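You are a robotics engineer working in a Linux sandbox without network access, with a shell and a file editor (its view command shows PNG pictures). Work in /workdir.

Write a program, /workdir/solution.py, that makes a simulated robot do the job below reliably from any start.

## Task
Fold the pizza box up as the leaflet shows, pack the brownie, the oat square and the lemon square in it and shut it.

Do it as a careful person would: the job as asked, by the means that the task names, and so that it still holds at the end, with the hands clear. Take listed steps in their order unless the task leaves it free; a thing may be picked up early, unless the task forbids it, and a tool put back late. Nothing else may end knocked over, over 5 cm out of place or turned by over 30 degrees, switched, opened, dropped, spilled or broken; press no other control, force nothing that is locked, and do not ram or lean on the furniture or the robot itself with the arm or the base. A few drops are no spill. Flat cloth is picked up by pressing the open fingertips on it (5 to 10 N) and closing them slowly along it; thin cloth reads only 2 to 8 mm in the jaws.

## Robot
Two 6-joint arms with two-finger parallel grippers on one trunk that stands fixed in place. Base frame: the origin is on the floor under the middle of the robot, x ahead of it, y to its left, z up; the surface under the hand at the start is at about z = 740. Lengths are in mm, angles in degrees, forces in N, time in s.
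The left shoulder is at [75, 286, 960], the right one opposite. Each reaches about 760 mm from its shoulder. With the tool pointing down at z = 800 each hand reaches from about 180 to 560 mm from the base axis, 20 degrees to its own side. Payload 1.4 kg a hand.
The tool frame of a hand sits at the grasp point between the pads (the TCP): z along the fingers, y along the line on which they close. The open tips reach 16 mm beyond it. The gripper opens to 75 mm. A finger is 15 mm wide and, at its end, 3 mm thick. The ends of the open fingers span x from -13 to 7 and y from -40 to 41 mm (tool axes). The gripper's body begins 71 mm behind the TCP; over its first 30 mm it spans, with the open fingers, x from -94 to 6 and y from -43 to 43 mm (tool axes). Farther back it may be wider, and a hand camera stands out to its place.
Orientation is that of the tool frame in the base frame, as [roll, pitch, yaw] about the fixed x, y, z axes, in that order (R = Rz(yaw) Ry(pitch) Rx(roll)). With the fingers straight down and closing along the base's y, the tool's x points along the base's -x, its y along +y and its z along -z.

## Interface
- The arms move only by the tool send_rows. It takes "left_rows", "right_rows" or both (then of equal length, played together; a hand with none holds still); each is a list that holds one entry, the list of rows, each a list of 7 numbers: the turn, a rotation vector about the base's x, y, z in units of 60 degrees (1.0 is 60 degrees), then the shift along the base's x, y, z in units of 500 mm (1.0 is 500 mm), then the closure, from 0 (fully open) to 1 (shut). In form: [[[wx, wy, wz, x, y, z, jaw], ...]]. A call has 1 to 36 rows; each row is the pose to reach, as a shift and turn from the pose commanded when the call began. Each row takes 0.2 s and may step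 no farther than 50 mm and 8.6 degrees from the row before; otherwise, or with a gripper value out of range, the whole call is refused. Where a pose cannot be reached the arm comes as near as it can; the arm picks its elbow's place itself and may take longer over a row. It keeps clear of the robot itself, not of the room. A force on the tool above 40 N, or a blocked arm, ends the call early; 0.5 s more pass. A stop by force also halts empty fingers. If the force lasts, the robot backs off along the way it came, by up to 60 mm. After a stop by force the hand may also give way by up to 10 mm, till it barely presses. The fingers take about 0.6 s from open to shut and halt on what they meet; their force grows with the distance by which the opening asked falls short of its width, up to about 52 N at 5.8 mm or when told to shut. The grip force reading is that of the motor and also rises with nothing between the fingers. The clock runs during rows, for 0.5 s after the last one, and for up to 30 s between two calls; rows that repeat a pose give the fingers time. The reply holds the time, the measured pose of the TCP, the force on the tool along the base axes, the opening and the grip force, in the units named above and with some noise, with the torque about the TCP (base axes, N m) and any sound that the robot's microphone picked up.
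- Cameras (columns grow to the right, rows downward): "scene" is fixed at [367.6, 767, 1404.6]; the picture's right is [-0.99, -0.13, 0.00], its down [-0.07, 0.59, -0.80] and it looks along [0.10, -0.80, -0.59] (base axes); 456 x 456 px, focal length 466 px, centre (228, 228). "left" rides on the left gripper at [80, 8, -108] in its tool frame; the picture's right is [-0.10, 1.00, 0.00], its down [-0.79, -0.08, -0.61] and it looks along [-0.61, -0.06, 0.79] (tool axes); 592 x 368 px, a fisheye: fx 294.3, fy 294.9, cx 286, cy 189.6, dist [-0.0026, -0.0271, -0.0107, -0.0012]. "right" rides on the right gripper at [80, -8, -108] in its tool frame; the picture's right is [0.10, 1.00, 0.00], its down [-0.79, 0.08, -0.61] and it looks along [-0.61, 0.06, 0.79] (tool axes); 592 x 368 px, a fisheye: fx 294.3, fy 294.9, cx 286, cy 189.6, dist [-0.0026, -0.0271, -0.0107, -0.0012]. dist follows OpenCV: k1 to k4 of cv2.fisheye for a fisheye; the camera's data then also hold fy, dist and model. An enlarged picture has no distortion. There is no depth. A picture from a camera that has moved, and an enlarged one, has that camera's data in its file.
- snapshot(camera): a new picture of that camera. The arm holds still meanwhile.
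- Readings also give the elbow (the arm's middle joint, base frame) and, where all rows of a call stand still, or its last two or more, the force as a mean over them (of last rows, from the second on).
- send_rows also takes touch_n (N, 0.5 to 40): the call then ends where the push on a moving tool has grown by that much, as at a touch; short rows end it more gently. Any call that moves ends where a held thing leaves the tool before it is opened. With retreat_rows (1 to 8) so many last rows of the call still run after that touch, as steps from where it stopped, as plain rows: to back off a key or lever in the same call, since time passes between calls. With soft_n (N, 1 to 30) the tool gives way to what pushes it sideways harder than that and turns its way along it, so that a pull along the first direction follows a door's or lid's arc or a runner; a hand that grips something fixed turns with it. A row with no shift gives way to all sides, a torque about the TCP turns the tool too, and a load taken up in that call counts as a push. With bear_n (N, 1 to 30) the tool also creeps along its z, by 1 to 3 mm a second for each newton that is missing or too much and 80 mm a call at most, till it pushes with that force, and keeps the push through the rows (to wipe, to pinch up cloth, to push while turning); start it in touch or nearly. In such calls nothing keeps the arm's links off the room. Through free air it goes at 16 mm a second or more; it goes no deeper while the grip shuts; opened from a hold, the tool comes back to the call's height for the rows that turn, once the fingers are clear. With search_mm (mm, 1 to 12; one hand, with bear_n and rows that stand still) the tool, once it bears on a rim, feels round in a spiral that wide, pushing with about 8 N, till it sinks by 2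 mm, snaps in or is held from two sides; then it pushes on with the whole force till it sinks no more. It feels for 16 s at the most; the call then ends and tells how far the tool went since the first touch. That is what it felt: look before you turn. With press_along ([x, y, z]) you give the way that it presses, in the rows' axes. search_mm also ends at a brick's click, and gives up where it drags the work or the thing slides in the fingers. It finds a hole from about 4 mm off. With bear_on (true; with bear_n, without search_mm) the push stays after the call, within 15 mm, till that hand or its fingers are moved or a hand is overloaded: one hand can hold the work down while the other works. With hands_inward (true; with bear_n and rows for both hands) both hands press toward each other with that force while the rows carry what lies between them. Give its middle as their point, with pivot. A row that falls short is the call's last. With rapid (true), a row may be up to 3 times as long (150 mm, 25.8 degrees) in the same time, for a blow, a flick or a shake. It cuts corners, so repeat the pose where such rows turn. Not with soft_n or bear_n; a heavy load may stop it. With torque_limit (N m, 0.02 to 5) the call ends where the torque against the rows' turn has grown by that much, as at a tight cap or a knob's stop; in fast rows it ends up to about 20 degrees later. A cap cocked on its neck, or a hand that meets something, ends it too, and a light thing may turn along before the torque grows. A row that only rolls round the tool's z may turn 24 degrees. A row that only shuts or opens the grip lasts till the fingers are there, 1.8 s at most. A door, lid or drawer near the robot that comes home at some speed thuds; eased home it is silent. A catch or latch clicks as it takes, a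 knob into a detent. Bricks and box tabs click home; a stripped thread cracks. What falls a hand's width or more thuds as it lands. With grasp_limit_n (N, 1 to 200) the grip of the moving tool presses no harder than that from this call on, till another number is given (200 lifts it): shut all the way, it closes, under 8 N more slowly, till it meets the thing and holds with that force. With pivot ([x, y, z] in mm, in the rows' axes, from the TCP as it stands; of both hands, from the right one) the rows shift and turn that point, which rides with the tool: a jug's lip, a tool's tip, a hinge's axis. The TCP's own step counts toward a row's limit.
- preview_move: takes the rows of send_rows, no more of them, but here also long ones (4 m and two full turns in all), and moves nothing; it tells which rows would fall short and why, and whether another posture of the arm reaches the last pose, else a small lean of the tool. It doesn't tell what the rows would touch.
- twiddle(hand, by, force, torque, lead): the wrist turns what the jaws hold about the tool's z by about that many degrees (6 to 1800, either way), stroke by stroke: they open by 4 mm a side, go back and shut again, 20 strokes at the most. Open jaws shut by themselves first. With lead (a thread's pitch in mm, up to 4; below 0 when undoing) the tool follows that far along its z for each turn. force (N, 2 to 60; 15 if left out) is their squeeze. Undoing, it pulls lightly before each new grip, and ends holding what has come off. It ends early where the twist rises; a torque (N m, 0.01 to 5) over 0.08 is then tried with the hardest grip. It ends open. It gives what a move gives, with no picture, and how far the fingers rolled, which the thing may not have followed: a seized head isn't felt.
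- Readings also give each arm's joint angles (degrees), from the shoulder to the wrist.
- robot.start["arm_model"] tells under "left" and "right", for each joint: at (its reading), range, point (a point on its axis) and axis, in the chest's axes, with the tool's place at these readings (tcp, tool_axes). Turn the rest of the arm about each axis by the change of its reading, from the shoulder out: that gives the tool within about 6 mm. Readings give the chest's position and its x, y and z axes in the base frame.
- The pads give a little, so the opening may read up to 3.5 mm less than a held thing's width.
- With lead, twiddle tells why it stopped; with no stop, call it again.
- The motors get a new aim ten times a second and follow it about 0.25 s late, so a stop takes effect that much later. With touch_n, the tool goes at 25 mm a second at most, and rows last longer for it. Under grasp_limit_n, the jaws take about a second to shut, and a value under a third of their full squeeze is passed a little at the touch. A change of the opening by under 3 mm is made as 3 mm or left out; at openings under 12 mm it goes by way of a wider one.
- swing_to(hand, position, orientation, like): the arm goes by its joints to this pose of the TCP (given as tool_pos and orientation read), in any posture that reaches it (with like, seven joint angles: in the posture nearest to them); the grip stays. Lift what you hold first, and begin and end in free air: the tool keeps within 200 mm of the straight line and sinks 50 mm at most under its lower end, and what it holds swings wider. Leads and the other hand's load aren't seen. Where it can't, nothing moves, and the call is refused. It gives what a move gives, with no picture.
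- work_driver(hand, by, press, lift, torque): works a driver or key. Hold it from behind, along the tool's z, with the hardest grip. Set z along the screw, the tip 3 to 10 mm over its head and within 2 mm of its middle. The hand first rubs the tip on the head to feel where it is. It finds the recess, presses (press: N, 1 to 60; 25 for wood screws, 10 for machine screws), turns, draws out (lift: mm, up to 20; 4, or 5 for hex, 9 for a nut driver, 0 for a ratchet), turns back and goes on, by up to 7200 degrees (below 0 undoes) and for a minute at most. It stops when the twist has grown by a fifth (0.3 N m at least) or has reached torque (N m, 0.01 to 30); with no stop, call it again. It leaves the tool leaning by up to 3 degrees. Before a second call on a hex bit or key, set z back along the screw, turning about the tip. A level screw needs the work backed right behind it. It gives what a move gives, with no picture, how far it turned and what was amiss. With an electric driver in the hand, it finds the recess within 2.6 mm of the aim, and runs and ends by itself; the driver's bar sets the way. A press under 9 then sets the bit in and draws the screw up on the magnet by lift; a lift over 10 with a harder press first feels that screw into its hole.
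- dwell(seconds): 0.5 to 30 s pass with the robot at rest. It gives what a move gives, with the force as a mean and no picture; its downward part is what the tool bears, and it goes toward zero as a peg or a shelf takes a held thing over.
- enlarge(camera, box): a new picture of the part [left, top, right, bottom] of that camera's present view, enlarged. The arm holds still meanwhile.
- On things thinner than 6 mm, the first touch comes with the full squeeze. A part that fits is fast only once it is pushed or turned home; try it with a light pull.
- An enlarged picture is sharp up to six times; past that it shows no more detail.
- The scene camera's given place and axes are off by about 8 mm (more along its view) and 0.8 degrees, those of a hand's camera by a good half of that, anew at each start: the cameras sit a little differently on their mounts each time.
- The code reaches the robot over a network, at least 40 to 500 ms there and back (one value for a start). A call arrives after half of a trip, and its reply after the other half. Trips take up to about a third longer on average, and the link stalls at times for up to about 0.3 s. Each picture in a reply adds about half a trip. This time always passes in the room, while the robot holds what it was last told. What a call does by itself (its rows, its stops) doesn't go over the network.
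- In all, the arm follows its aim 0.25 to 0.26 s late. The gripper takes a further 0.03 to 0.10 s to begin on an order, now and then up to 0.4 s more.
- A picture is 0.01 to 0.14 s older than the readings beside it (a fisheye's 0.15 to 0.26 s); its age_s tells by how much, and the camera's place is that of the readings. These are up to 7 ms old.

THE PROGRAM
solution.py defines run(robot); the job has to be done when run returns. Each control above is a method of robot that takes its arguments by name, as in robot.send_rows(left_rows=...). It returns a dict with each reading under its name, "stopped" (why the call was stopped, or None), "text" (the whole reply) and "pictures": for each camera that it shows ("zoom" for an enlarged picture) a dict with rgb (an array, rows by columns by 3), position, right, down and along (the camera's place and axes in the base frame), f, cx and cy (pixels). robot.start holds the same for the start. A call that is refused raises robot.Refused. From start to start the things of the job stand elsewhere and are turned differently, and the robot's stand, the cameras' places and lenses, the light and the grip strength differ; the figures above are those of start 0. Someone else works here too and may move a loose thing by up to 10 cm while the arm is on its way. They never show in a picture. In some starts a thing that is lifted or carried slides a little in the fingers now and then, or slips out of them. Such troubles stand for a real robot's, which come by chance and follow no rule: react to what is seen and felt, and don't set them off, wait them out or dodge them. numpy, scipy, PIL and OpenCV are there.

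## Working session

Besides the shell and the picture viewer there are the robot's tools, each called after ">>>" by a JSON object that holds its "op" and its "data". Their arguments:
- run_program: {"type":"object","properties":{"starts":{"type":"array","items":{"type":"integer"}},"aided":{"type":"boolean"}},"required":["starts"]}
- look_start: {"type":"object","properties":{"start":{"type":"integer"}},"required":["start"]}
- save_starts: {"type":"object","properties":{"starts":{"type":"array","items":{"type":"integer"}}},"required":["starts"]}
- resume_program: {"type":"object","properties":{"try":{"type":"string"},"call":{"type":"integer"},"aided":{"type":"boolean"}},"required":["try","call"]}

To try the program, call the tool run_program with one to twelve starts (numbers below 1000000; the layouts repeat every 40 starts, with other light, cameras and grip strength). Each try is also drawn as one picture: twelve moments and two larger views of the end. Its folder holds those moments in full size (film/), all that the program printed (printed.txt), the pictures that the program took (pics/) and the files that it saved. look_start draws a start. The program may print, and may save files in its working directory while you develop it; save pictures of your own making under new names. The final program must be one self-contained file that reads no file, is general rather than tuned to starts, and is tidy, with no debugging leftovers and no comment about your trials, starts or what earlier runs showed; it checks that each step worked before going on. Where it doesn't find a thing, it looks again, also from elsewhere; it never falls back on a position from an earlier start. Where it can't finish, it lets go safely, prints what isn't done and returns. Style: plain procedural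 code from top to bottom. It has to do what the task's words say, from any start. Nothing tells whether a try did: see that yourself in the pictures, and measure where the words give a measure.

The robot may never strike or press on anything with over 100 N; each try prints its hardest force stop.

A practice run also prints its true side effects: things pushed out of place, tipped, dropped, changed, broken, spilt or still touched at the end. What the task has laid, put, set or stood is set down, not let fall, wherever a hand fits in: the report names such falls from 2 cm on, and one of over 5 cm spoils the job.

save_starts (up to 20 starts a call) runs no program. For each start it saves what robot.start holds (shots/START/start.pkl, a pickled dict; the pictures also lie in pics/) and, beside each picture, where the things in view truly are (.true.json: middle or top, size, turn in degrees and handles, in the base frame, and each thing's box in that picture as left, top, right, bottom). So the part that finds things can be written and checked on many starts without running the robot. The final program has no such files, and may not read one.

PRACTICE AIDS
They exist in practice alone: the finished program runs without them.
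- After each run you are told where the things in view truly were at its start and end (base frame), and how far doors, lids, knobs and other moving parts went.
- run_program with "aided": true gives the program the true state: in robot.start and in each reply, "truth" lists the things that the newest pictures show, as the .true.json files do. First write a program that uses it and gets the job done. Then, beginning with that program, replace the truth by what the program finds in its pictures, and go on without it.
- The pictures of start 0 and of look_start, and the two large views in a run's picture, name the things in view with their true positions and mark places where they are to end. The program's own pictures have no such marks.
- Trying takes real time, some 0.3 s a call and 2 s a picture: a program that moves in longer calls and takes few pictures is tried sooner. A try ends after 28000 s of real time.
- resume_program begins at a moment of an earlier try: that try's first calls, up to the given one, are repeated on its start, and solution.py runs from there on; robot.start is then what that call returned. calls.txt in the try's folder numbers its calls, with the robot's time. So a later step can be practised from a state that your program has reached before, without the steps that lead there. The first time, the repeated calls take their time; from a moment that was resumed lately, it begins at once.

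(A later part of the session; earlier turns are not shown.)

>>> {"op": "run_program", "data": {"starts": [41,42,43,44,46,47,50,51,52,54], "aided": true}}

```text
start 41: the program ran to its end; ended at 1754 s after 684 calls; force stops 1, the hardest at 40 N; side effects: none; picture: runs/073_start41/film.png
truly, at the start (base frame, mm): pizza box middle [383.0, 165.0, 741.0], turned -89.0 degrees; brownie middle [553.0, -256.0, 761.0], turned 12.0 degrees; pizza box inside top [385.0, 165.0, 743.0], turned -89.0 degrees; oat square middle [540.0, -167.0, 761.0], turned 2.0 degrees; lemon square middle [527.0, -78.0, 761.0], turned 11.0 degrees; pizza box front wall middle [278.0, 163.0, 741.0], turned to -0.0 degrees (shut 90.0, open 0.0); pizza box right front ear middle [277.0, 63.0, 741.0], turned to -0.0 degrees (shut 90.0, open 0.0); pizza box wall top middle [251.0, 163.0, 741.0], turned to -0.0 degrees (shut 90.0, open 0.0); pizza box right side middle [384.0, 64.0, 741.0], turned to -0.0 degrees (shut 90.0, open 0.0); pizza box inner wall middle [224.0, 163.0, 741.0], turned to -0.0 degrees (shut 90.0, open 0.0); pizza box left front ear middle [275.0, 263.0, 741.0], turned to -0.0 degrees (shut 90.0, open 0.0); blue tray middle [414.0, -488.0, 755.0], turned -90.0 degrees; pizza box left side middle [382.0, 265.0, 741.0], turned to -0.0 degrees (shut 90.0, open 0.0); pizza box back wall middle [488.0, 166.0, 741.0], turned to -0.0 degrees (shut 90.0, open 0.0); pizza box right back ear middle [489.0, 66.0, 741.0], turned to 0.0 degrees (shut 90.0, open 0.0); sponge rack middle [314.0, -700.0, 769.0], turned -87.0 degrees
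truly, at the end (base frame, mm): pizza box middle [284.0, 63.0, 741.0], turned -59.0 degrees; brownie middle [324.0, 42.0, 752.0], turned 117.0 degrees; pizza box inside top [286.0, 64.0, 743.0], turned -59.0 degrees; oat square middle [291.0, 108.0, 752.0], turned 119.0 degrees; lemon square middle [257.0, 49.0, 752.0], turned 120.0 degrees; pizza box lid flap middle [408.0, 137.0, 927.0], turned to 84.3 degrees (shut 90.0, open 0.0); pizza box right lid wing middle [429.0, 61.0, 855.0], turned to 76.9 degrees (shut 90.0, open 0.0); pizza box left lid wing middle [350.0, 198.0, 854.0], turned to 56.2 degrees (shut 90.0, open 0.0); carbon cartridge middle [389.0, 395.0, 790.0], turned -90.0 degrees; pizza box wall top middle [217.0, 23.0, 789.0], turned to 84.3 degrees (shut 90.0, open 0.0); pizza box lid middle [403.0, 134.0, 847.0], turned to 30.0 degrees (shut 90.0, open 0.0); pizza box right side middle [324.0, -3.0, 765.0], turned to 88.9 degrees (shut 90.0, open 0.0); pizza box inner wall middle [220.0, 25.0, 766.0], turned to 94.8 degrees (shut 90.0, open 0.0); pizza box front wall middle [214.0, 21.0, 765.0], turned to 89.4 degrees (shut 90.0, open 0.0); pizza box right back ear middle [379.0, 61.0, 765.0], turned to 85.3 degrees (shut 90.0, open 0.0); pizza box left side middle [245.0, 129.0, 765.0], turned to 89.0 degrees (shut 90.0, open 0.0)
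truly, parts that move: pizza box front wall turns from 90 (shut) to 0 (open) degrees: -0 at the start, -0.2 to 90.6 on the way, 89.4 at the end; pizza box right front ear turns from 90 (shut) to 0 (open) degrees: -0 at the start, -33.1 to 165.8 on the way, 89.6 at the end; pizza box wall top turns from 90 (shut) to 0 (open) degrees: -0 at the start, -0.1 to 90.2 on the way, 84.3 at the end; pizza box right side turns from 90 (shut) to 0 (open) degrees: -0 at the start, -0 to 150.2 on the way, 88.9 at the end; pizza box inner wall turns from 90 (shut) to 0 (open) degrees: -0 at the start, -0 to 110 on the way, 94.8 at the end; pizza box left front ear turns from 90 (shut) to 0 (open) degrees: -0 at the start, -35 to 163.9 on the way, 89.6 at the end; pizza box left side turns from 90 (shut) to 0 (open) degrees: -0 at the start, -0 to 150.8 on the way, 89 at the end; pizza box back wall turns from 90 (shut) to 0 (open) degrees: -0 at the start, -1.6 to 76 on the way, 42.7 at the end

start 42: the program ran to its end; ended at 1400 s after 518 calls; force stops 0; side effects: none; picture: runs/073_start42/film.png
truly, at the start (base frame, mm): pizza box middle [385.0, 136.0, 741.0], turned -58.0 degrees; brownie middle [510.0, -57.0, 761.0], turned -149.0 degrees; pizza box inside top [386.0, 137.0, 743.0], turned -58.0 degrees; oat square middle [551.0, -138.0, 761.0], turned -159.0 degrees; lemon square middle [593.0, -218.0, 761.0], turned -150.0 degrees; pizza box wall top middle [272.0, 67.0, 741.0], turned to -0.0 degrees (shut 90.0, open 0.0); pizza box front wall middle [295.0, 81.0, 741.0], turned to -0.0 degrees (shut 90.0, open 0.0); pizza box inner wall middle [250.0, 53.0, 741.0], turned to -0.0 degrees (shut 90.0, open 0.0); pizza box left front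 ear middle [241.0, 165.0, 741.0], turned to -0.0 degrees (shut 90.0, open 0.0); pizza box right front ear middle [346.0, -5.0, 741.0], turned to -0.0 degrees (shut 90.0, open 0.0); pizza box left side middle [333.0, 222.0, 741.0], turned to -0.0 degrees (shut 90.0, open 0.0); serving board middle [551.0, -138.0, 746.0], turned -153.0 degrees; pizza box right side middle [437.0, 51.0, 741.0], turned to -0.0 degrees (shut 90.0, open 0.0); pizza box back wall middle [475.0, 192.0, 741.0], turned to -0.0 degrees (shut 90.0, open 0.0); pizza box left back ear middle [422.0, 276.0, 741.0], turned to 0.0 degrees (shut 90.0, open 0.0); blue tray middle [414.0, -488.0, 755.0], turned -90.0 degrees
truly, at the end (base frame, mm): pizza box middle [380.0, 150.0, 741.0], turned -86.0 degrees; brownie middle [347.0, 145.0, 752.0], turned -86.0 degrees; pizza box lid flap middle [304.0, 145.0, 807.0], turned to 78.5 degrees (shut 90.0, open 0.0); pizza box right lid wing middle [384.0, 77.0, 790.0], turned to 87.1 degrees (shut 90.0, open 0.0); pizza box wall top middle [301.0, 145.0, 789.0], turned to 81.0 degrees (shut 90.0, open 0.0); pizza box lid middle [386.0, 150.0, 806.0], turned to 76.0 degrees (shut 90.0, open 0.0); pizza box right side middle [385.0, 73.0, 765.0], turned to 88.8 degrees (shut 90.0, open 0.0); pizza box front wall middle [298.0, 145.0, 765.0], turned to 89.5 degrees (shut 90.0, open 0.0); pizza box left lid wing middle [374.0, 223.0, 790.0], turned to 87.4 degrees (shut 90.0, open 0.0); pizza box left side middle [374.0, 227.0, 765.0], turned to 89.4 degrees (shut 90.0, open 0.0); pizza box back wall middle [461.0, 155.0, 765.0], turned to 90.5 degrees (shut 90.0, open 0.0); blue tray middle [414.0, -488.0, 755.0], turned -90.0 degrees; carbon cartridge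 middle [389.0, 395.0, 790.0], turned -90.0 degrees; serving board middle [553.0, -139.0, 746.0], turned -152.0 degrees; mineral cartridge middle [474.0, 395.0, 790.0], turned -90.0 degrees; sediment cartridge middle [559.0, 395.0, 790.0], turned -90.0 degrees
truly, parts that move: pizza box wall top turns from 90 (shut) to 0 (open) degrees: -0 at the start, -0.1 to 92.2 on the way, 81 at the end; pizza box front wall turns from 90 (shut) to 0 (open) degrees: -0 at the start, -4.4 to 90.7 on the way, 89.5 at the end; pizza box inner wall turns from 90 (shut) to 0 (open) degrees: -0 at the start, -0 to 106.8 on the way, 98 at the end; pizza box left front ear turns from 90 (shut) to 0 (open) degrees: -0 at the start, -25 to 164.6 on the way, 89.6 at the end; pizza box right front ear turns from 90 (shut) to 0 (open) degrees: -0 at the start, -28.7 to 159.9 on the way, 89.6 at the end; pizza box left side turns from 90 (shut) to 0 (open) degrees: -0 at the start, -0 to 146.4 on the way, 89.4 at the end; pizza box right side turns from 90 (shut) to 0 (open) degrees: -0 at the start, -0 to 148.9 on the way, 88.8 at the end; pizza box back wall turns from 90 (shut) to 0 (open) degrees: -0 at the start, -2.2 to 90.5 on the way, 90.5 at the end

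start 43: the program ran to its end; ended at 1133 s after 403 calls; force stops 0; side effects: none; picture: runs/073_start43/film.png
truly, at the start (base frame, mm): pizza box middle [342.0, 179.0, 741.0], turned -86.0 degrees; brownie middle [588.0, -155.0, 761.0], turned 31.0 degrees; pizza box inside top [344.0, 179.0, 743.0], turned -86.0 degrees; oat square middle [547.0, -75.0, 761.0], turned 21.0 degrees; lemon square middle [505.0, 4.0, 761.0], turned 30.0 degrees; pizza box front wall middle [237.0, 171.0, 741.0], turned to -0.0 degrees (shut 90.0, open 0.0); pizza box right side middle [349.0, 79.0, 741.0], turned to -0.0 degrees (shut 90.0, open 0.0); pizza box wall top middle [210.0, 170.0, 741.0], turned to -0.0 degrees (shut 90.0, open 0.0); pizza box right front ear middle [242.0, 71.0, 741.0], turned to -0.0 degrees (shut 90.0, open 0.0); pizza box inner wall middle [184.0, 168.0, 741.0], turned to -0.0 degrees (shut 90.0, open 0.0); pizza box left side middle [335.0, 279.0, 741.0], turned to -0.0 degrees (shut 90.0, open 0.0); pizza box left front ear middle [228.0, 271.0, 741.0], turned to -0.0 degrees (shut 90.0, open 0.0); pizza box back wall middle [447.0, 186.0, 741.0], turned to -0.0 degrees (shut 90.0, open 0.0); pizza box right back ear middle [453.0, 86.0, 741.0], turned to 0.0 degrees (shut 90.0, open 0.0); pizza box left back ear middle [440.0, 285.0, 741.0], turned to 0.0 degrees (shut 90.0, open 0.0); serving board middle [547.0, -75.0, 746.0], turned 27.0 degrees
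truly, at the end (base frame, mm): pizza box middle [343.0, 199.0, 741.0], turned -91.0 degrees; brownie middle [588.0, -155.0, 761.0], turned 31.0 degrees; pizza box inside top [345.0, 199.0, 743.0], turned -91.0 degrees; oat square middle [547.0, -75.0, 761.0], turned 21.0 degrees; lemon square middle [505.0, 4.0, 761.0], turned 30.0 degrees; pizza box right side middle [342.0, 122.0, 765.0], turned to 89.3 degrees (shut 90.0, open 0.0); pizza box wall top middle [265.0, 200.0, 789.0], turned to 79.0 degrees (shut 90.0, open 0.0); pizza box right front ear middle [264.0, 152.0, 765.0], turned to 89.6 degrees (shut 90.0, open 0.0); pizza box inner wall middle [268.0, 200.0, 767.0], turned to 99.9 degrees (shut 90.0, open 0.0); pizza box front wall middle [261.0, 200.0, 765.0], turned to 89.5 degrees (shut 90.0, open 0.0); pizza box right back ear middle [421.0, 147.0, 765.0], turned to 88.3 degrees (shut 90.0, open 0.0); pizza box right lid wing middle [506.0, 114.0, 837.0], turned to 56.4 degrees (shut 90.0, open 0.0); pizza box left side middle [344.0, 276.0, 765.0], turned to 88.8 degrees (shut 90.0, open 0.0); pizza box back wall middle [444.0, 197.0, 756.0], turned to 36.4 degrees (shut 90.0, open 0.0); pizza box left back ear middle [423.0, 248.0, 765.0], turned to 87.1 degrees (shut 90.0, open 0.0); pizza box lid middle [516.0, 196.0, 824.0], turned to 8.9 degrees (shut 90.0, open 0.0)
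truly, parts that move: pizza box front wall turns from 90 (shut) to 0 (open) degrees: -0 at the start, -0.1 to 90.7 on the way, 89.5 at the end; pizza box right side turns from 90 (shut) to 0 (open) degrees: -0 at the start, -0 to 148.8 on the way, 89.3 at the end; pizza box wall top turns from 90 (shut) to 0 (open) degrees: -0 at the start, -0.1 to 90.9 on the way, 79 at the end; pizza box right front ear turns from 90 (shut) to 0 (open) degrees: -0 at the start, -28.5 to 164.9 on the way, 89.6 at the end; pizza box inner wall turns from 90 (shut) to 0 (open) degrees: -0 at the start, -0 to 111.7 on the way, 99.9 at the end; pizza box left side turns from 90 (shut) to 0 (open) degrees: -0 at the start, -0 to 148.7 on the way, 88.8 at the end; pizza box left front ear turns from 90 (shut) to 0 (open) degrees: -0 at the start, -28.1 to 165.4 on the way, 89.6 at the end; pizza box back wall turns from 90 (shut) to 0 (open) degrees: -0 at the start, -1.7 to 36.4 on the way, 36.4 at the end

start 44: the program ran to its end; ended at 1442 s after 574 calls; force stops 1, the hardest at 40 N; side effects: none; picture: runs/073_start44/film.png
truly, at the start (base frame, mm): pizza box middle [369.0, 217.0, 741.0], turned -87.0 degrees; brownie middle [572.0, -66.0, 761.0], turned 132.0 degrees; pizza box inside top [371.0, 217.0, 743.0], turned -87.0 degrees; oat square middle [502.0, -122.0, 761.0], turned 122.0 degrees; lemon square middle [431.0, -178.0, 761.0], turned 131.0 degrees; pizza box front wall middle [264.0, 211.0, 741.0], turned to -0.0 degrees (shut 90.0, open 0.0); blue tray middle [414.0, -438.0, 755.0], turned -90.0 degrees; pizza box wall top middle [237.0, 210.0, 741.0], turned to -0.0 degrees (shut 90.0, open 0.0); pizza box left side middle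 [363.0, 317.0, 741.0], turned to -0.0 degrees (shut 90.0, open 0.0); pizza box left front ear middle [256.0, 311.0, 741.0], turned to -0.0 degrees (shut 90.0, open 0.0); pizza box inner wall middle [210.0, 208.0, 741.0], turned to -0.0 degrees (shut 90.0, open 0.0); pizza box right side middle [374.0, 117.0, 741.0], turned to -0.0 degrees (shut 90.0, open 0.0); pizza box right front ear middle [267.0, 111.0, 741.0], turned to -0.0 degrees (shut 90.0, open 0.0); pizza box back wall middle [474.0, 223.0, 741.0], turned to -0.0 degrees (shut 90.0, open 0.0); sponge rack middle [314.0, -650.0, 769.0], turned -87.0 degrees; pizza box left back ear middle [468.0, 323.0, 741.0], turned to 0.0 degrees (shut 90.0, open 0.0)
truly, at the end (base frame, mm): pizza box middle [384.0, 153.0, 741.0], turned -84.0 degrees; brownie middle [354.0, 151.0, 752.0], turned -174.0 degrees; pizza box wall top middle [306.0, 145.0, 789.0], turned to 80.1 degrees (shut 90.0, open 0.0); pizza box lid flap middle [297.0, 144.0, 788.0], turned to 30.7 degrees (shut 90.0, open 0.0); pizza box right lid wing middle [393.0, 81.0, 775.0], turned to 87.5 degrees (shut 90.0, open 0.0); pizza box lid middle [389.0, 154.0, 793.0], turned to 87.3 degrees (shut 90.0, open 0.0); pizza box front wall middle [302.0, 145.0, 765.0], turned to 89.5 degrees (shut 90.0, open 0.0); pizza box right side middle [392.0, 77.0, 765.0], turned to 89.0 degrees (shut 90.0, open 0.0); pizza box left side middle [376.0, 230.0, 765.0], turned to 89.4 degrees (shut 90.0, open 0.0); pizza box back wall middle [465.0, 162.0, 765.0], turned to 89.5 degrees (shut 90.0, open 0.0); blue tray middle [414.0, -438.0, 755.0], turned -90.0 degrees; serving board middle [502.0, -122.0, 746.0], turned 128.0 degrees; carbon cartridge middle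 [389.0, 445.0, 790.0], turned -90.0 degrees; sponge rack middle [314.0, -650.0, 769.0], turned -87.0 degrees; mineral cartridge middle [474.0, 445.0, 790.0], turned -90.0 degrees
truly, parts that move: pizza box front wall turns from 90 (shut) to 0 (open) degrees: -0 at the start, -0.4 to 90.6 on the way, 89.5 at the end; pizza box wall top turns from 90 (shut) to 0 (open) degrees: -0 at the start, -0.1 to 88.5 on the way, 80.1 at the end; pizza box left side turns from 90 (shut) to 0 (open) degrees: -0 at the start, -0 to 150.9 on the way, 89.4 at the end; pizza box left front ear turns from 90 (shut) to 0 (open) degrees: -0 at the start, -35.7 to 164.4 on the way, 89.6 at the end; pizza box inner wall turns from 90 (shut) to 0 (open) degrees: -0 at the start, -0 to 108 on the way, 98.9 at the end; pizza box right side turns from 90 (shut) to 0 (open) degrees: -0 at the start, -0 to 152.1 on the way, 89 at the end; pizza box right front ear turns from 90 (shut) to 0 (open) degrees: -0 at the start, -40.4 to 166 on the way, 89.6 at the end; pizza box back wall turns from 90 (shut) to 0 (open) degrees: -0 at the start, -1.6 to 89.5 on the way, 89.5 at the end

start 46: the program ran to its end; ended at 1333 s after 516 calls; force stops 1, the hardest at 40 N; side effects: none; picture: runs/073_start46/film.png
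truly, at the start (base frame, mm): pizza box middle [326.0, 218.0, 741.0], turned -101.0 degrees; brownie middle [481.0, -153.0, 761.0], turned 46.0 degrees; pizza box inside top [328.0, 217.0, 743.0], turned -101.0 degrees; oat square middle [420.0, -86.0, 761.0], turned 36.0 degrees; lemon square middle [359.0, -20.0, 761.0], turned 45.0 degrees; blue tray middle [314.0, -438.0, 755.0], turned -90.0 degrees; pizza box front wall middle [223.0, 237.0, 741.0], turned to -0.0 degrees (shut 90.0, open 0.0); pizza box right side middle [307.0, 119.0, 741.0], turned to -0.0 degrees (shut 90.0, open 0.0); pizza box right front ear middle [202.0, 140.0, 741.0], turned to -0.0 degrees (shut 90.0, open 0.0); pizza box wall top middle [196.0, 242.0, 741.0], turned to -0.0 degrees (shut 90.0, open 0.0); pizza box inner wall middle [170.0, 247.0, 741.0], turned to 0.0 degrees (shut 90.0, open 0.0); soap dispenser middle [444.0, -615.0, 789.0], turned -90.0 degrees; pizza box left side middle [345.0, 316.0, 741.0], turned to -0.0 degrees (shut 90.0, open 0.0); pizza box left front ear middle [239.0, 336.0, 741.0], turned to -0.0 degrees (shut 90.0, open 0.0); sponge rack middle [214.0, -650.0, 769.0], turned -87.0 degrees; pizza box back wall middle [429.0, 198.0, 741.0], turned to -0.0 degrees (shut 90.0, open 0.0)
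truly, at the end (base frame, mm): pizza box inside top [365.0, 170.0, 743.0], turned -85.0 degrees; carbon cartridge middle [289.0, 445.0, 790.0], turned -90.0 degrees; mineral cartridge middle [374.0, 445.0, 790.0], turned -90.0 degrees; seal ring middle [249.0, 593.0, 762.0], turned -90.0 degrees; blue tray middle [314.0, -438.0, 755.0], turned -90.0 degrees; sediment cartridge middle [459.0, 445.0, 790.0], turned -90.0 degrees; seal ring middle [249.0, 685.0, 762.0], turned -90.0 degrees; seal board middle [249.0, 685.0, 750.0], turned -90.0 degrees; filter base middle [410.0, 685.0, 774.0], turned -90.0 degrees; pizza box left side middle [356.0, 246.0, 765.0], turned to 89.5 degrees (shut 90.0, open 0.0); pizza box left lid wing middle [359.0, 242.0, 766.0], turned to 87.7 degrees (shut 90.0, open 0.0); gooseneck spout middle [550.0, 445.0, 841.0], turned -90.0 degrees; seal ring middle [249.0, 777.0, 762.0], turned -90.0 degrees; pizza box wall top middle [285.0, 163.0, 789.0], turned to 82.0 degrees (shut 90.0, open 0.0); serving board middle [420.0, -86.0, 746.0], turned 42.0 degrees; pizza box inner wall middle [289.0, 163.0, 766.0], turned to 97.0 degrees (shut 90.0, open 0.0)
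truly, parts that move: pizza box front wall turns from 90 (shut) to 0 (open) degrees: -0 at the start, -0.4 to 90.6 on the way, 89.4 at the end; pizza box right side turns from 90 (shut) to 0 (open) degrees: -0 at the start, -0 to 153.1 on the way, 89.6 at the end; pizza box right front ear turns from 90 (shut) to 0 (open) degrees: -0 at the start, -43.7 to 165.3 on the way, 89.6 at the end; pizza box wall top turns from 90 (shut) to 0 (open) degrees: -0 at the start, -0.1 to 85.9 on the way, 82 at the end; pizza box inner wall turns from 90 (shut) to 0 (open) degrees: 0 at the start, -0.1 to 110.1 on the way, 97 at the end; pizza box left side turns from 90 (shut) to 0 (open) degrees: -0 at the start, -0 to 151.6 on the way, 89.5 at the end; pizza box left front ear turns from 90 (shut) to 0 (open) degrees: -0 at the start, -38.2 to 166.2 on the way, 89.6 at the end; pizza box back wall turns from 90 (shut) to 0 (open) degrees: -0 at the start, -1.7 to 90.5 on the way, 90.5 at the end

start 47: the program ran to its end; ended at 1507 s after 593 calls; force stops 0; side effects: none; picture: runs/073_start47/film.png
truly, at the start (base frame, mm): pizza box middle [330.0, 112.0, 741.0], turned -57.0 degrees; brownie middle [413.0, -107.0, 761.0], turned -130.0 degrees; pizza box inside top [331.0, 113.0, 743.0], turned -57.0 degrees; oat square middle [478.0, -169.0, 761.0], turned -140.0 degrees; lemon square middle [542.0, -232.0, 761.0], turned -131.0 degrees; pizza box front wall middle [242.0, 55.0, 741.0], turned to -0.0 degrees (shut 90.0, open 0.0); pizza box right side middle [385.0, 29.0, 741.0], turned to -0.0 degrees (shut 90.0, open 0.0); pizza box left side middle [275.0, 196.0, 741.0], turned to 0.0 degrees (shut 90.0, open 0.0); pizza box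 wall top middle [219.0, 40.0, 741.0], turned to -0.0 degrees (shut 90.0, open 0.0); pizza box right front ear middle [295.0, -30.0, 741.0], turned to -0.0 degrees (shut 90.0, open 0.0); pizza box back wall middle [418.0, 170.0, 741.0], turned to -0.0 degrees (shut 90.0, open 0.0); pizza box inner wall middle [197.0, 26.0, 741.0], turned to -0.0 degrees (shut 90.0, open 0.0); pizza box left front ear middle [185.0, 138.0, 741.0], turned to -0.0 degrees (shut 90.0, open 0.0); serving board middle [478.0, -169.0, 746.0], turned -134.0 degrees; pizza box right back ear middle [472.0, 86.0, 741.0], turned to 0.0 degrees (shut 90.0, open 0.0); pizza box left back ear middle [363.0, 253.0, 741.0], turned to 0.0 degrees (shut 90.0, open 0.0)
truly, at the end (base frame, mm): pizza box middle [366.0, 153.0, 741.0], turned -88.0 degrees; brownie middle [339.0, 149.0, 752.0], turned -88.0 degrees; pizza box wall top middle [288.0, 150.0, 789.0], turned to 78.7 degrees (shut 90.0, open 0.0); pizza box lid flap middle [277.0, 150.0, 789.0], turned to 20.4 degrees (shut 90.0, open 0.0); pizza box right lid wing middle [370.0, 80.0, 774.0], turned to 87.6 degrees (shut 90.0, open 0.0); pizza box lid middle [371.0, 153.0, 792.0], turned to 87.7 degrees (shut 90.0, open 0.0); pizza box right side middle [369.0, 76.0, 765.0], turned to 89.3 degrees (shut 90.0, open 0.0); pizza box front wall middle [285.0, 150.0, 765.0], turned to 89.5 degrees (shut 90.0, open 0.0); pizza box left side middle [363.0, 230.0, 765.0], turned to 89.3 degrees (shut 90.0, open 0.0); pizza box back wall middle [448.0, 156.0, 765.0], turned to 89.8 degrees (shut 90.0, open 0.0); blue tray middle [364.0, -488.0, 755.0], turned -90.0 degrees; carbon cartridge middle [339.0, 395.0, 790.0], turned -90.0 degrees; serving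 board middle [479.0, -171.0, 746.0], turned -134.0 degrees; mineral cartridge middle [424.0, 395.0, 790.0], turned -90.0 degrees; sediment cartridge middle [509.0, 395.0, 790.0], turned -90.0 degrees; sponge rack middle [264.0, -700.0, 769.0], turned -87.0 degrees
truly, parts that move: pizza box front wall turns from 90 (shut) to 0 (open) degrees: -0 at the start, -5.2 to 93.4 on the way, 89.5 at the end; pizza box right side turns from 90 (shut) to 0 (open) degrees: -0 at the start, -0 to 146.9 on the way, 89.3 at the end; pizza box left side turns from 90 (shut) to 0 (open) degrees: 0 at the start, 0 to 139.7 on the way, 89.3 at the end; pizza box wall top turns from 90 (shut) to 0 (open) degrees: -0 at the start, -0 to 90.1 on the way, 78.7 at the end; pizza box right front ear turns from 90 (shut) to 0 (open) degrees: -0 at the start, -23.7 to 155.9 on the way, 89.6 at the end; pizza box back wall turns from 90 (shut) to 0 (open) degrees: -0 at the start, -1.6 to 89.8 on the way, 89.8 at the end; pizza box inner wall turns from 90 (shut) to 0 (open) degrees: -0 at the start, -0 to 110.5 on the way, 100.3 at the end; pizza box left front ear turns from 90 (shut) to 0 (open) degrees: -0 at the start, -7.3 to 164.1 on the way, 89.6 at the end

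start 50: the program ran to its end; ended at 1461 s after 561 calls; force stops 4, the hardest at 40 N; side effects: none; picture: runs/073_start50/film.png
truly, at the start (base frame, mm): pizza box middle [360.0, 176.0, 741.0], turned -114.0 degrees; brownie middle [458.0, -213.0, 761.0], turned 53.0 degrees; pizza box inside top [362.0, 175.0, 743.0], turned -114.0 degrees; oat square middle [390.0, -154.0, 761.0], turned 43.0 degrees; lemon square middle [322.0, -96.0, 761.0], turned 52.0 degrees; serving board middle [390.0, -154.0, 746.0], turned 49.0 degrees; pizza box right side middle [320.0, 84.0, 741.0], turned to -0.0 degrees (shut 90.0, open 0.0); pizza box front wall middle [264.0, 218.0, 741.0], turned to -0.0 degrees (shut 90.0, open 0.0); pizza box left side middle [401.0, 268.0, 741.0], turned to -0.0 degrees (shut 90.0, open 0.0); pizza box back wall middle [457.0, 134.0, 741.0], turned to -0.0 degrees (shut 90.0, open 0.0); pizza box wall top middle [239.0, 229.0, 741.0], turned to -0.0 degrees (shut 90.0, open 0.0); pizza box right front ear middle [222.0, 128.0, 741.0], turned to -0.0 degrees (shut 90.0, open 0.0); pizza box right back ear middle [416.0, 43.0, 741.0], turned to 0.0 degrees (shut 90.0, open 0.0); pizza box left front ear middle [302.0, 311.0, 741.0], turned to -0.0 degrees (shut 90.0, open 0.0); pizza box left back ear middle [496.0, 226.0, 741.0], turned to 0.0 degrees (shut 90.0, open 0.0); pizza box inner wall middle [215.0, 240.0, 741.0], turned to 0.0 degrees (shut 90.0, open 0.0)
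truly, at the end (base frame, mm): pizza box inside top [395.0, 153.0, 743.0], turned -79.0 degrees; carbon cartridge middle [340.0, 396.0, 790.0], turned -90.0 degrees; seal ring middle [299.0, 543.0, 762.0], turned -90.0 degrees; mineral cartridge middle [424.0, 395.0, 790.0], turned -90.0 degrees; seal ring middle [299.0, 635.0, 762.0], turned -90.0 degrees; seal board middle [299.0, 635.0, 750.0], turned -90.0 degrees; blue tray middle [364.0, -488.0, 755.0], turned -90.0 degrees; serving board middle [390.0, -154.0, 746.0], turned 49.0 degrees; sediment cartridge middle [509.0, 395.0, 790.0], turned -90.0 degrees; pizza box left side middle [379.0, 228.0, 765.0], turned to 89.8 degrees (shut 90.0, open 0.0); seal ring middle [299.0, 727.0, 762.0], turned -90.0 degrees; filter base middle [460.0, 635.0, 774.0], turned -90.0 degrees; pizza box wall top middle [316.0, 138.0, 789.0], turned to 78.8 degrees (shut 90.0, open 0.0); gooseneck spout middle [601.0, 395.0, 841.0], turned -90.0 degrees; pizza box inner wall middle [319.0, 139.0, 767.0], turned to 100.1 degrees (shut 90.0, open 0.0); pizza box lid middle [397.0, 153.0, 785.0], turned to 92.4 degrees (shut 90.0, open 0.0)
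truly, parts that move: pizza box right side turns from 90 (shut) to 0 (open) degrees: -0 at the start, -0 to 142.9 on the way, 89.5 at the end; pizza box front wall turns from 90 (shut) to 0 (open) degrees: -0 at the start, -0.2 to 90.8 on the way, 89.5 at the end; pizza box left side turns from 90 (shut) to 0 (open) degrees: -0 at the start, -0 to 149.9 on the way, 89.8 at the end; pizza box back wall turns from 90 (shut) to 0 (open) degrees: -0 at the start, -1.6 to 90.4 on the way, 90.4 at the end; pizza box wall top turns from 90 (shut) to 0 (open) degrees: -0 at the start, -0.1 to 92.7 on the way, 78.8 at the end; pizza box right front ear turns from 90 (shut) to 0 (open) degrees: -0 at the start, -20 to 164 on the way, 89.6 at the end; pizza box right back ear turns from 90 (shut) to 0 (open) degrees: 0 at the start, -20 to 164.5 on the way, 89.9 at the end; pizza box left front ear turns from 90 (shut) to 0 (open) degrees: -0 at the start, -32.8 to 163.3 on the way, 89.6 at the end

start 51: the program ran to its end; ended at 1461 s after 580 calls; force stops 0; side effects: none; picture: runs/073_start51/film.png
truly, at the start (base frame, mm): pizza box middle [385.0, 216.0, 741.0], turned -100.0 degrees; brownie middle [564.0, -192.0, 761.0], turned 27.0 degrees; pizza box inside top [387.0, 215.0, 743.0], turned -100.0 degrees; oat square middle [528.0, -109.0, 761.0], turned 17.0 degrees; lemon square middle [492.0, -27.0, 761.0], turned 26.0 degrees; blue tray middle [364.0, -438.0, 755.0], turned -90.0 degrees; soap dispenser middle [494.0, -615.0, 789.0], turned -90.0 degrees; sponge rack middle [264.0, -650.0, 769.0], turned -87.0 degrees; pizza box right front ear middle [263.0, 135.0, 741.0], turned to -0.0 degrees (shut 90.0, open 0.0); pizza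 box right side middle [369.0, 117.0, 741.0], turned to -0.0 degrees (shut 90.0, open 0.0); tidy base middle [374.0, -700.0, 754.0], turned -90.0 degrees; pizza box front wall middle [281.0, 233.0, 741.0], turned to -0.0 degrees (shut 90.0, open 0.0); pizza box wall top middle [255.0, 238.0, 741.0], turned to -0.0 degrees (shut 90.0, open 0.0); pizza box inner wall middle [229.0, 242.0, 741.0], turned to 0.0 degrees (shut 90.0, open 0.0); pizza box right back ear middle [472.0, 100.0, 741.0], turned to 0.0 degrees (shut 90.0, open 0.0); pizza box left front ear middle [296.0, 332.0, 741.0], turned to -0.0 degrees (shut 90.0, open 0.0)
truly, at the end (base frame, mm): pizza box middle [365.0, 158.0, 741.0], turned -86.0 degrees; lemon square middle [334.0, 152.0, 752.0], turned 95.0 degrees; pizza box lid flap middle [275.0, 151.0, 791.0], turned to 10.9 degrees (shut 90.0, open 0.0); pizza box wall top middle [286.0, 152.0, 789.0], turned to 76.1 degrees (shut 90.0, open 0.0); pizza box right lid wing middle [372.0, 85.0, 773.0], turned to 87.5 degrees (shut 90.0, open 0.0); pizza box lid middle [370.0, 158.0, 791.0], turned to 88.2 degrees (shut 90.0, open 0.0); pizza box front wall middle [283.0, 152.0, 765.0], turned to 89.6 degrees (shut 90.0, open 0.0); pizza box right side middle [370.0, 81.0, 765.0], turned to 89.0 degrees (shut 90.0, open 0.0); pizza box left lid wing middle [360.0, 230.0, 773.0], turned to 87.6 degrees (shut 90.0, open 0.0); pizza box left side middle [359.0, 234.0, 765.0], turned to 89.5 degrees (shut 90.0, open 0.0); pizza box back wall middle [446.0, 164.0, 765.0], turned to 89.8 degrees (shut 90.0, open 0.0); blue tray middle [364.0, -438.0, 755.0], turned -90.0 degrees; serving board middle [528.0, -109.0, 746.0], turned 23.0 degrees; carbon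 cartridge middle [339.0, 445.0, 790.0], turned -90.0 degrees; sponge rack middle [264.0, -650.0, 769.0], turned -87.0 degrees; mineral cartridge middle [424.0, 445.0, 790.0], turned -90.0 degrees
truly, parts that move: pizza box right front ear turns from 90 (shut) to 0 (open) degrees: -0 at the start, -38.5 to 167.5 on the way, 89.6 at the end; pizza box right side turns from 90 (shut) to 0 (open) degrees: -0 at the start, -0 to 151.8 on the way, 89 at the end; pizza box front wall turns from 90 (shut) to 0 (open) degrees: -0 at the start, -0.1 to 93.3 on the way, 89.6 at the end; pizza box wall top turns from 90 (shut) to 0 (open) degrees: -0 at the start, -0.1 to 81.1 on the way, 76.1 at the end; pizza box inner wall turns from 90 (shut) to 0 (open) degrees: 0 at the start, 0 to 117.1 on the way, 102.8 at the end; pizza box right back ear turns from 90 (shut) to 0 (open) degrees: 0 at the start, -39 to 165.1 on the way, 89.6 at the end; pizza box left front ear turns from 90 (shut) to 0 (open) degrees: -0 at the start, -36.5 to 166.4 on the way, 89.6 at the end; pizza box back wall turns from 90 (shut) to 0 (open) degrees: -0 at the start, -1.7 to 89.8 on the way, 89.8 at the end

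start 52: the program ran to its end; ended at 1471 s after 585 calls; force stops 1, the hardest at 40 N; side effects: none; picture: runs/073_start52/film.png
truly, at the start (base frame, mm): pizza box middle [458.0, 67.0, 741.0], turned -74.0 degrees; brownie middle [513.0, -157.0, 761.0], turned 171.0 degrees; pizza box inside top [459.0, 67.0, 743.0], turned -74.0 degrees; oat square middle [493.0, -245.0, 761.0], turned 161.0 degrees; lemon square middle [473.0, -332.0, 761.0], turned 170.0 degrees; pizza box left front ear middle [327.0, 134.0, 741.0], turned to -0.0 degrees (shut 90.0, open 0.0); pizza box wall top middle [331.0, 31.0, 741.0], turned to -0.0 degrees (shut 90.0, open 0.0); pizza box front wall middle [356.0, 38.0, 741.0], turned to -0.0 degrees (shut 90.0, open 0.0); pizza box inner wall middle [305.0, 24.0, 741.0], turned to 0.0 degrees (shut 90.0, open 0.0); pizza box left side middle [430.0, 163.0, 741.0], turned to -0.0 degrees (shut 90.0, open 0.0); serving board middle [493.0, -245.0, 746.0], turned 167.0 degrees; pizza box right front ear middle [382.0, -59.0, 741.0], turned to -0.0 degrees (shut 90.0, open 0.0); carbon cartridge middle [339.0, 295.0, 790.0], turned -90.0 degrees; mineral cartridge middle [424.0, 295.0, 790.0], turned -90.0 degrees; pizza box right side middle [485.0, -29.0, 741.0], turned to -0.0 degrees (shut 90.0, open 0.0); pizza box left back ear middle [531.0, 192.0, 741.0], turned to 0.0 degrees (shut 90.0, open 0.0)
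truly, at the end (base frame, mm): pizza box middle [375.0, 66.0, 741.0], turned -94.0 degrees; brownie middle [340.0, 66.0, 752.0], turned 178.0 degrees; pizza box inside top [377.0, 66.0, 743.0], turned -94.0 degrees; carbon cartridge middle [339.0, 295.0, 790.0], turned -90.0 degrees; seal ring middle [299.0, 443.0, 762.0], turned -90.0 degrees; mineral cartridge middle [424.0, 295.0, 790.0], turned -90.0 degrees; seal board middle [299.0, 535.0, 750.0], turned -90.0 degrees; sediment cartridge middle [509.0, 295.0, 790.0], turned -90.0 degrees; seal ring middle [299.0, 627.0, 762.0], turned -90.0 degrees; filter base middle [460.0, 535.0, 774.0], turned -90.0 degrees; serving board middle [493.0, -245.0, 746.0], turned 167.0 degrees; pizza box left side middle [381.0, 142.0, 765.0], turned to 89.9 degrees (shut 90.0, open 0.0); pizza box left lid wing middle [383.0, 138.0, 766.0], turned to 87.8 degrees (shut 90.0, open 0.0); pizza box wall top middle [297.0, 72.0, 789.0], turned to 78.6 degrees (shut 90.0, open 0.0); blue tray middle [364.0, -588.0, 755.0], turned -90.0 degrees; pizza box front wall middle [294.0, 72.0, 765.0], turned to 89.5 degrees (shut 90.0, open 0.0)
truly, parts that move: pizza box left front ear turns from 90 (shut) to 0 (open) degrees: -0 at the start, -30.5 to 164.1 on the way, 89.6 at the end; pizza box wall top turns from 90 (shut) to 0 (open) degrees: -0 at the start, -0.1 to 92.5 on the way, 78.6 at the end; pizza box front wall turns from 90 (shut) to 0 (open) degrees: -0 at the start, -0 to 90.6 on the way, 89.5 at the end; pizza box inner wall turns from 90 (shut) to 0 (open) degrees: 0 at the start, 0 to 111.6 on the way, 100.3 at the end; pizza box left side turns from 90 (shut) to 0 (open) degrees: -0 at the start, -0 to 149.4 on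 the way, 89.9 at the end; pizza box right front ear turns from 90 (shut) to 0 (open) degrees: -0 at the start, -33.9 to 168.1 on the way, 89.6 at the end; pizza box right side turns from 90 (shut) to 0 (open) degrees: -0 at the start, -0 to 150.5 on the way, 89.5 at the end; pizza box left back ear turns from 90 (shut) to 0 (open) degrees: 0 at the start, -31 to 162.9 on the way, 89.8 at the end

start 54: the program ran to its end; ended at 1242 s after 485 calls; force stops 0; side effects: none; picture: runs/073_start54/film.png
truly, at the start (base frame, mm): pizza box middle [330.0, 206.0, 741.0], turned -61.0 degrees; brownie middle [436.0, -29.0, 761.0], turned -113.0 degrees; pizza box inside top [332.0, 207.0, 743.0], turned -61.0 degrees; oat square middle [516.0, -70.0, 761.0], turned -123.0 degrees; lemon square middle [596.0, -111.0, 761.0], turned -114.0 degrees; blue tray middle [364.0, -438.0, 755.0], turned -90.0 degrees; pizza box front wall middle [238.0, 156.0, 741.0], turned to -0.0 degrees (shut 90.0, open 0.0); pizza box wall top middle [214.0, 143.0, 741.0], turned to -0.0 degrees (shut 90.0, open 0.0); pizza box right front ear middle [284.0, 67.0, 741.0], turned to -0.0 degrees (shut 90.0, open 0.0); pizza box inner wall middle [191.0, 130.0, 741.0], turned to -0.0 degrees (shut 90.0, open 0.0); pizza box right side middle [378.0, 118.0, 741.0], turned to 0.0 degrees (shut 90.0, open 0.0); pizza box left front ear middle [188.0, 242.0, 741.0], turned to -0.0 degrees (shut 90.0, open 0.0); pizza box left side middle [282.0, 294.0, 741.0], turned to 0.0 degrees (shut 90.0, open 0.0); pizza box back wall middle [423.0, 256.0, 741.0], turned to 0.0 degrees (shut 90.0, open 0.0); pizza box right back ear middle [470.0, 168.0, 741.0], turned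 to 0.0 degrees (shut 90.0, open 0.0); pizza box left back ear middle [375.0, 344.0, 741.0], turned to 0.0 degrees (shut 90.0, open 0.0)
truly, at the end (base frame, mm): pizza box inside top [369.0, 153.0, 743.0], turned -84.0 degrees; carbon cartridge middle [339.0, 445.0, 790.0], turned -90.0 degrees; seal ring middle [299.0, 593.0, 762.0], turned -90.0 degrees; mineral cartridge middle [424.0, 445.0, 790.0], turned -90.0 degrees; blue tray middle [364.0, -438.0, 755.0], turned -90.0 degrees; seal ring middle [299.0, 685.0, 762.0], turned -90.0 degrees; seal board middle [299.0, 685.0, 750.0], turned -90.0 degrees; sediment cartridge middle [509.0, 452.0, 790.0], turned -87.0 degrees; pizza box left side middle [359.0, 229.0, 765.0], turned to 89.5 degrees (shut 90.0, open 0.0); filter base middle [460.0, 685.0, 774.0], turned -90.0 degrees; pizza box wall top middle [289.0, 144.0, 789.0], turned to 90.3 degrees (shut 90.0, open 0.0); seal ring middle [299.0, 777.0, 762.0], turned -90.0 degrees; sponge rack middle [264.0, -650.0, 769.0], turned -87.0 degrees; gooseneck spout middle [601.0, 446.0, 841.0], turned -91.0 degrees; pizza box lid middle [372.0, 154.0, 785.0], turned to 92.3 degrees (shut 90.0, open 0.0); pizza box front wall middle [286.0, 144.0, 765.0], turned to 89.4 degrees (shut 90.0, open 0.0)
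truly, parts that move: pizza box front wall turns from 90 (shut) to 0 (open) degrees: -0 at the start, -3.2 to 90.8 on the way, 89.4 at the end; pizza box wall top turns from 90 (shut) to 0 (open) degrees: -0 at the start, -0 to 94.5 on the way, 90.3 at the end; pizza box right front ear turns from 90 (shut) to 0 (open) degrees: -0 at the start, -31.1 to 161.5 on the way, 89.6 at the end; pizza box inner wall turns from 90 (shut) to 0 (open) degrees: -0 at the start, -0 to 111.5 on the way, 88.8 at the end; pizza box right side turns from 90 (shut) to 0 (open) degrees: 0 at the start, 0 to 149.6 on the way, 89.7 at the end; pizza box left front ear turns from 90 (shut) to 0 (open) degrees: -0 at the start, -32.5 to 163.8 on the way, 89.6 at the end; pizza box left side turns from 90 (shut) to 0 (open) degrees: 0 at the start, 0 to 150.1 on the way, 89.5 at the end; pizza box back wall turns from 90 (shut) to 0 (open) degrees: 0 at the start, -1.7 to 89.4 on the way, 89.4 at the end
```

```bash
cd /workdir; python3 dev/sum2.py 073 6-7 | cut -c1-900
```

```text
[41] |6@423 {bw36,l8,lf107/84} 434r 440!no cake is in the jaws BAD.75d-1,0,1{bw42/36,l0/8,lf107/84} 458r 472r 485r BAD.78d1,2,-0{bw40/34,l0/7,lf106/84} |7@505 D {bw39/33,l0/7,lf106/84} 512b BAD.72d-2,-1,2{bw40/35,l17/22,lf106/89,llw56,rlw65} 539b MOVED 544!the box has moved BAD.72d-1,2,0{bw35,l22,lf106/89,llw56,rlw65} 547b BAD.71d-2,1,1{bw36,l22,lf106/89,llw56,rlw61/70} 573b BAD.71d2,3,-1{bw46/38,l20/28,lf105/89,llw56,rlw71} D {lf105/89} 607b BAD.79d-1,0,-1{bw32,l26,lf106/89,llw56,rlw63/70} 618b BAD.66d-0,0,1{bw42,l30,lf108/86,llw56,rlw61/75} D {lf108/86,rlw62/75} 647b MOVED 650!the box has moved BAD.56d-5,1,1{bw42,l30,lf108/86,llw56,rlw63/75} 652b BAD.41d-18,-12,2{bw43,l25/30,lf45/84,llw56,rlw60/77} BAD.47d-8,-5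,0{bw30/43,l39/30,lf109/84,llw56,rlw61/77} BAD.68d0,2,-1{bw48/43,l24/30,lf108/84,llw56,rlw66/77} BAD.69d1,3,-1{bw50/43,l23/30,lf109/84,llw56,rlw60/77} <run_path>.Unfinished: the 
[42] |6@410 BAD.71d0,-0,-1{bw44/36,l0/10,lf109/79} 421r 434r 447r {bw34,l9,lf109/79} |7@466 D {lf109/79} 474b BAD.63d-2,-4,-1{bw85/76,l76/71,lf109/79,llw87,rbe84/89,rlw87} 506r 511!the arm would meet the other arm 512!it found no way there; nothing moved BAD.70d-3,-2,0{bw91/76,l76,lf43/78,llw87,rbe83/90,rlw87} <run_path>.Unfinished: the lid's flap is bent outward 517 end t1399 cpu141
[43] |6@382 BAD.62d-1,3,-0{bw89/36,l82/9} D 393!the box cannot be dragged {bw93/36,l82/9} D 395!the box cannot be dragged {bw94/36,l82/9} D 397!the box cannot be dragged {bw94/36,l81/9} D 399!the box cannot be dragged {bw95/36,l81/9} D 401!the box cannot be dragged {bw95/36,l81/9} <run_path>.Unfinished: the arms do not reach the box 403 end t1132 cpu146
[44] |6@410 BAD.78d0,-0,1{bw42/35,l0/9,lf103/84} 422r 429!no cake is in the jaws BAD.75d-0,-1,0{bw42/35,l0/9,lf103/84} 447r 454!no cake is in the jaws {bw35,l9,lf103/84} 474r 484r 496r BAD.73d3,-1,0{bw42/34,l0/9,lf103/84} |7@515 D {bw40/34,l0/9,lf103/84} 523b BAD.67d-1,-1,-1{bw87,l73,lf103/84,llw87,rlw87} 551l 556!no clear way for the left arm BAD.70d0,1,-0{bw88,l77,lf103/84,llw87,rlw87} 559r BAD.70d-0,1,0{bw88,l87,lf20/31,llw88,rlw88} <run_path>.Unfinished: the lid's flap is bent outward 574 end t1442 cpu194
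[46] |6@411 {bw36,l10} 423l 436l 449r {bw35,l10} |7@469 469b {bw90,l69,lf100,llw87,rlw88} 501r {bw90,l92,lf103,llw88,rlw88} 516 end t1333 cpu138
[47] |6@497 {wt84/79,bw34,l9,lf102/86} 509r 521r 530r {wt84/79,bw34,l8,lf101/86} |7@549 549b BAD.82d-0,0,-0{wt84/79,bw89,l72,lf101/86,lbe79/90,llw87,rbe79/90,rlw87} 578r {wt84/79,bw89,l88,lf20,lbe78/90,llw88,rbe78/90,rlw88} <run_path>.Unfinished: the lid's flap is bent outward 593 end t1507 cpu485
[50] |6@455 BAD.72d-1,2,-1{wt84/79,bw43/36,l0/9,llw61/56} 466l 480r 494r {wt84/79,bw35,l9,llw62/56} |7@513 513b MOVED 516!the box has moved {wt84/79,bw35,l9,lf96,llw56,rlw61} 518b {wt84/79,bw90,l69,lf97,lbe84/90,llw88,rbe84/90,rlw87} 546r BAD.73d-3,0,-1{wt84/79,bw90,l92,lf97/103,lbe83/90,llw88,rbe84/90,rlw88} 561 end t1461 cpu147
[51] |6@479 BAD.74d0,-0,-0{wt84/76,iw96/103,bw43/36,l0/9,lf104/84} 491r 505r 516r {wt84/76,iw96/103,bw35,l9,lf105/84} |7@535 535b BAD.61d-3,-1,-2{wt84/76,iw96/103,bw89,l71,lf105/85,llw87,rlw87} 567r BAD.77d-2,-1,-0{wt84/76,iw96/103,bw89,l88,lf18/11,lbe83/90,llw88,rlw88} <run_path>.Unfinished: the lid's flap is bent outward 580 end t1461 cpu186
[52] |6@477 {wt84/79,bw35,l9} 488r 501r 514r {wt84/79,bw34,l8} |7@533 D {wt84/79} 541b BAD.83d1,-0,-0{wt84/79,bw90/79,l71,lf103,llw88,rlw87} 570l {wt84/79,bw90,l92,lf102,lbe81/90,llw88,rbe80/90,rlw88} 585 end t1471 cpu177
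[54] |6@376 BAD.78d-2,1,1{wt84/90,iw96/89,bw36,l4/9} 388r 402r 415r BAD.79d-0,3,-0{wt84/90,iw96/89,bw43/35,l0/9} |7@434 434b MOVED 437!the box has moved {wt84/90,iw96/89,bw35,l9,lf99,llw55,rlw60} 439b {wt84/90,iw96/89,bw89,l72,lf99,llw87,rlw88} 471r {wt84/90,iw96/89,bw89,l92,lf101,llw88,rbe85/90,rlw88} 485 end t1242 cpu118
```

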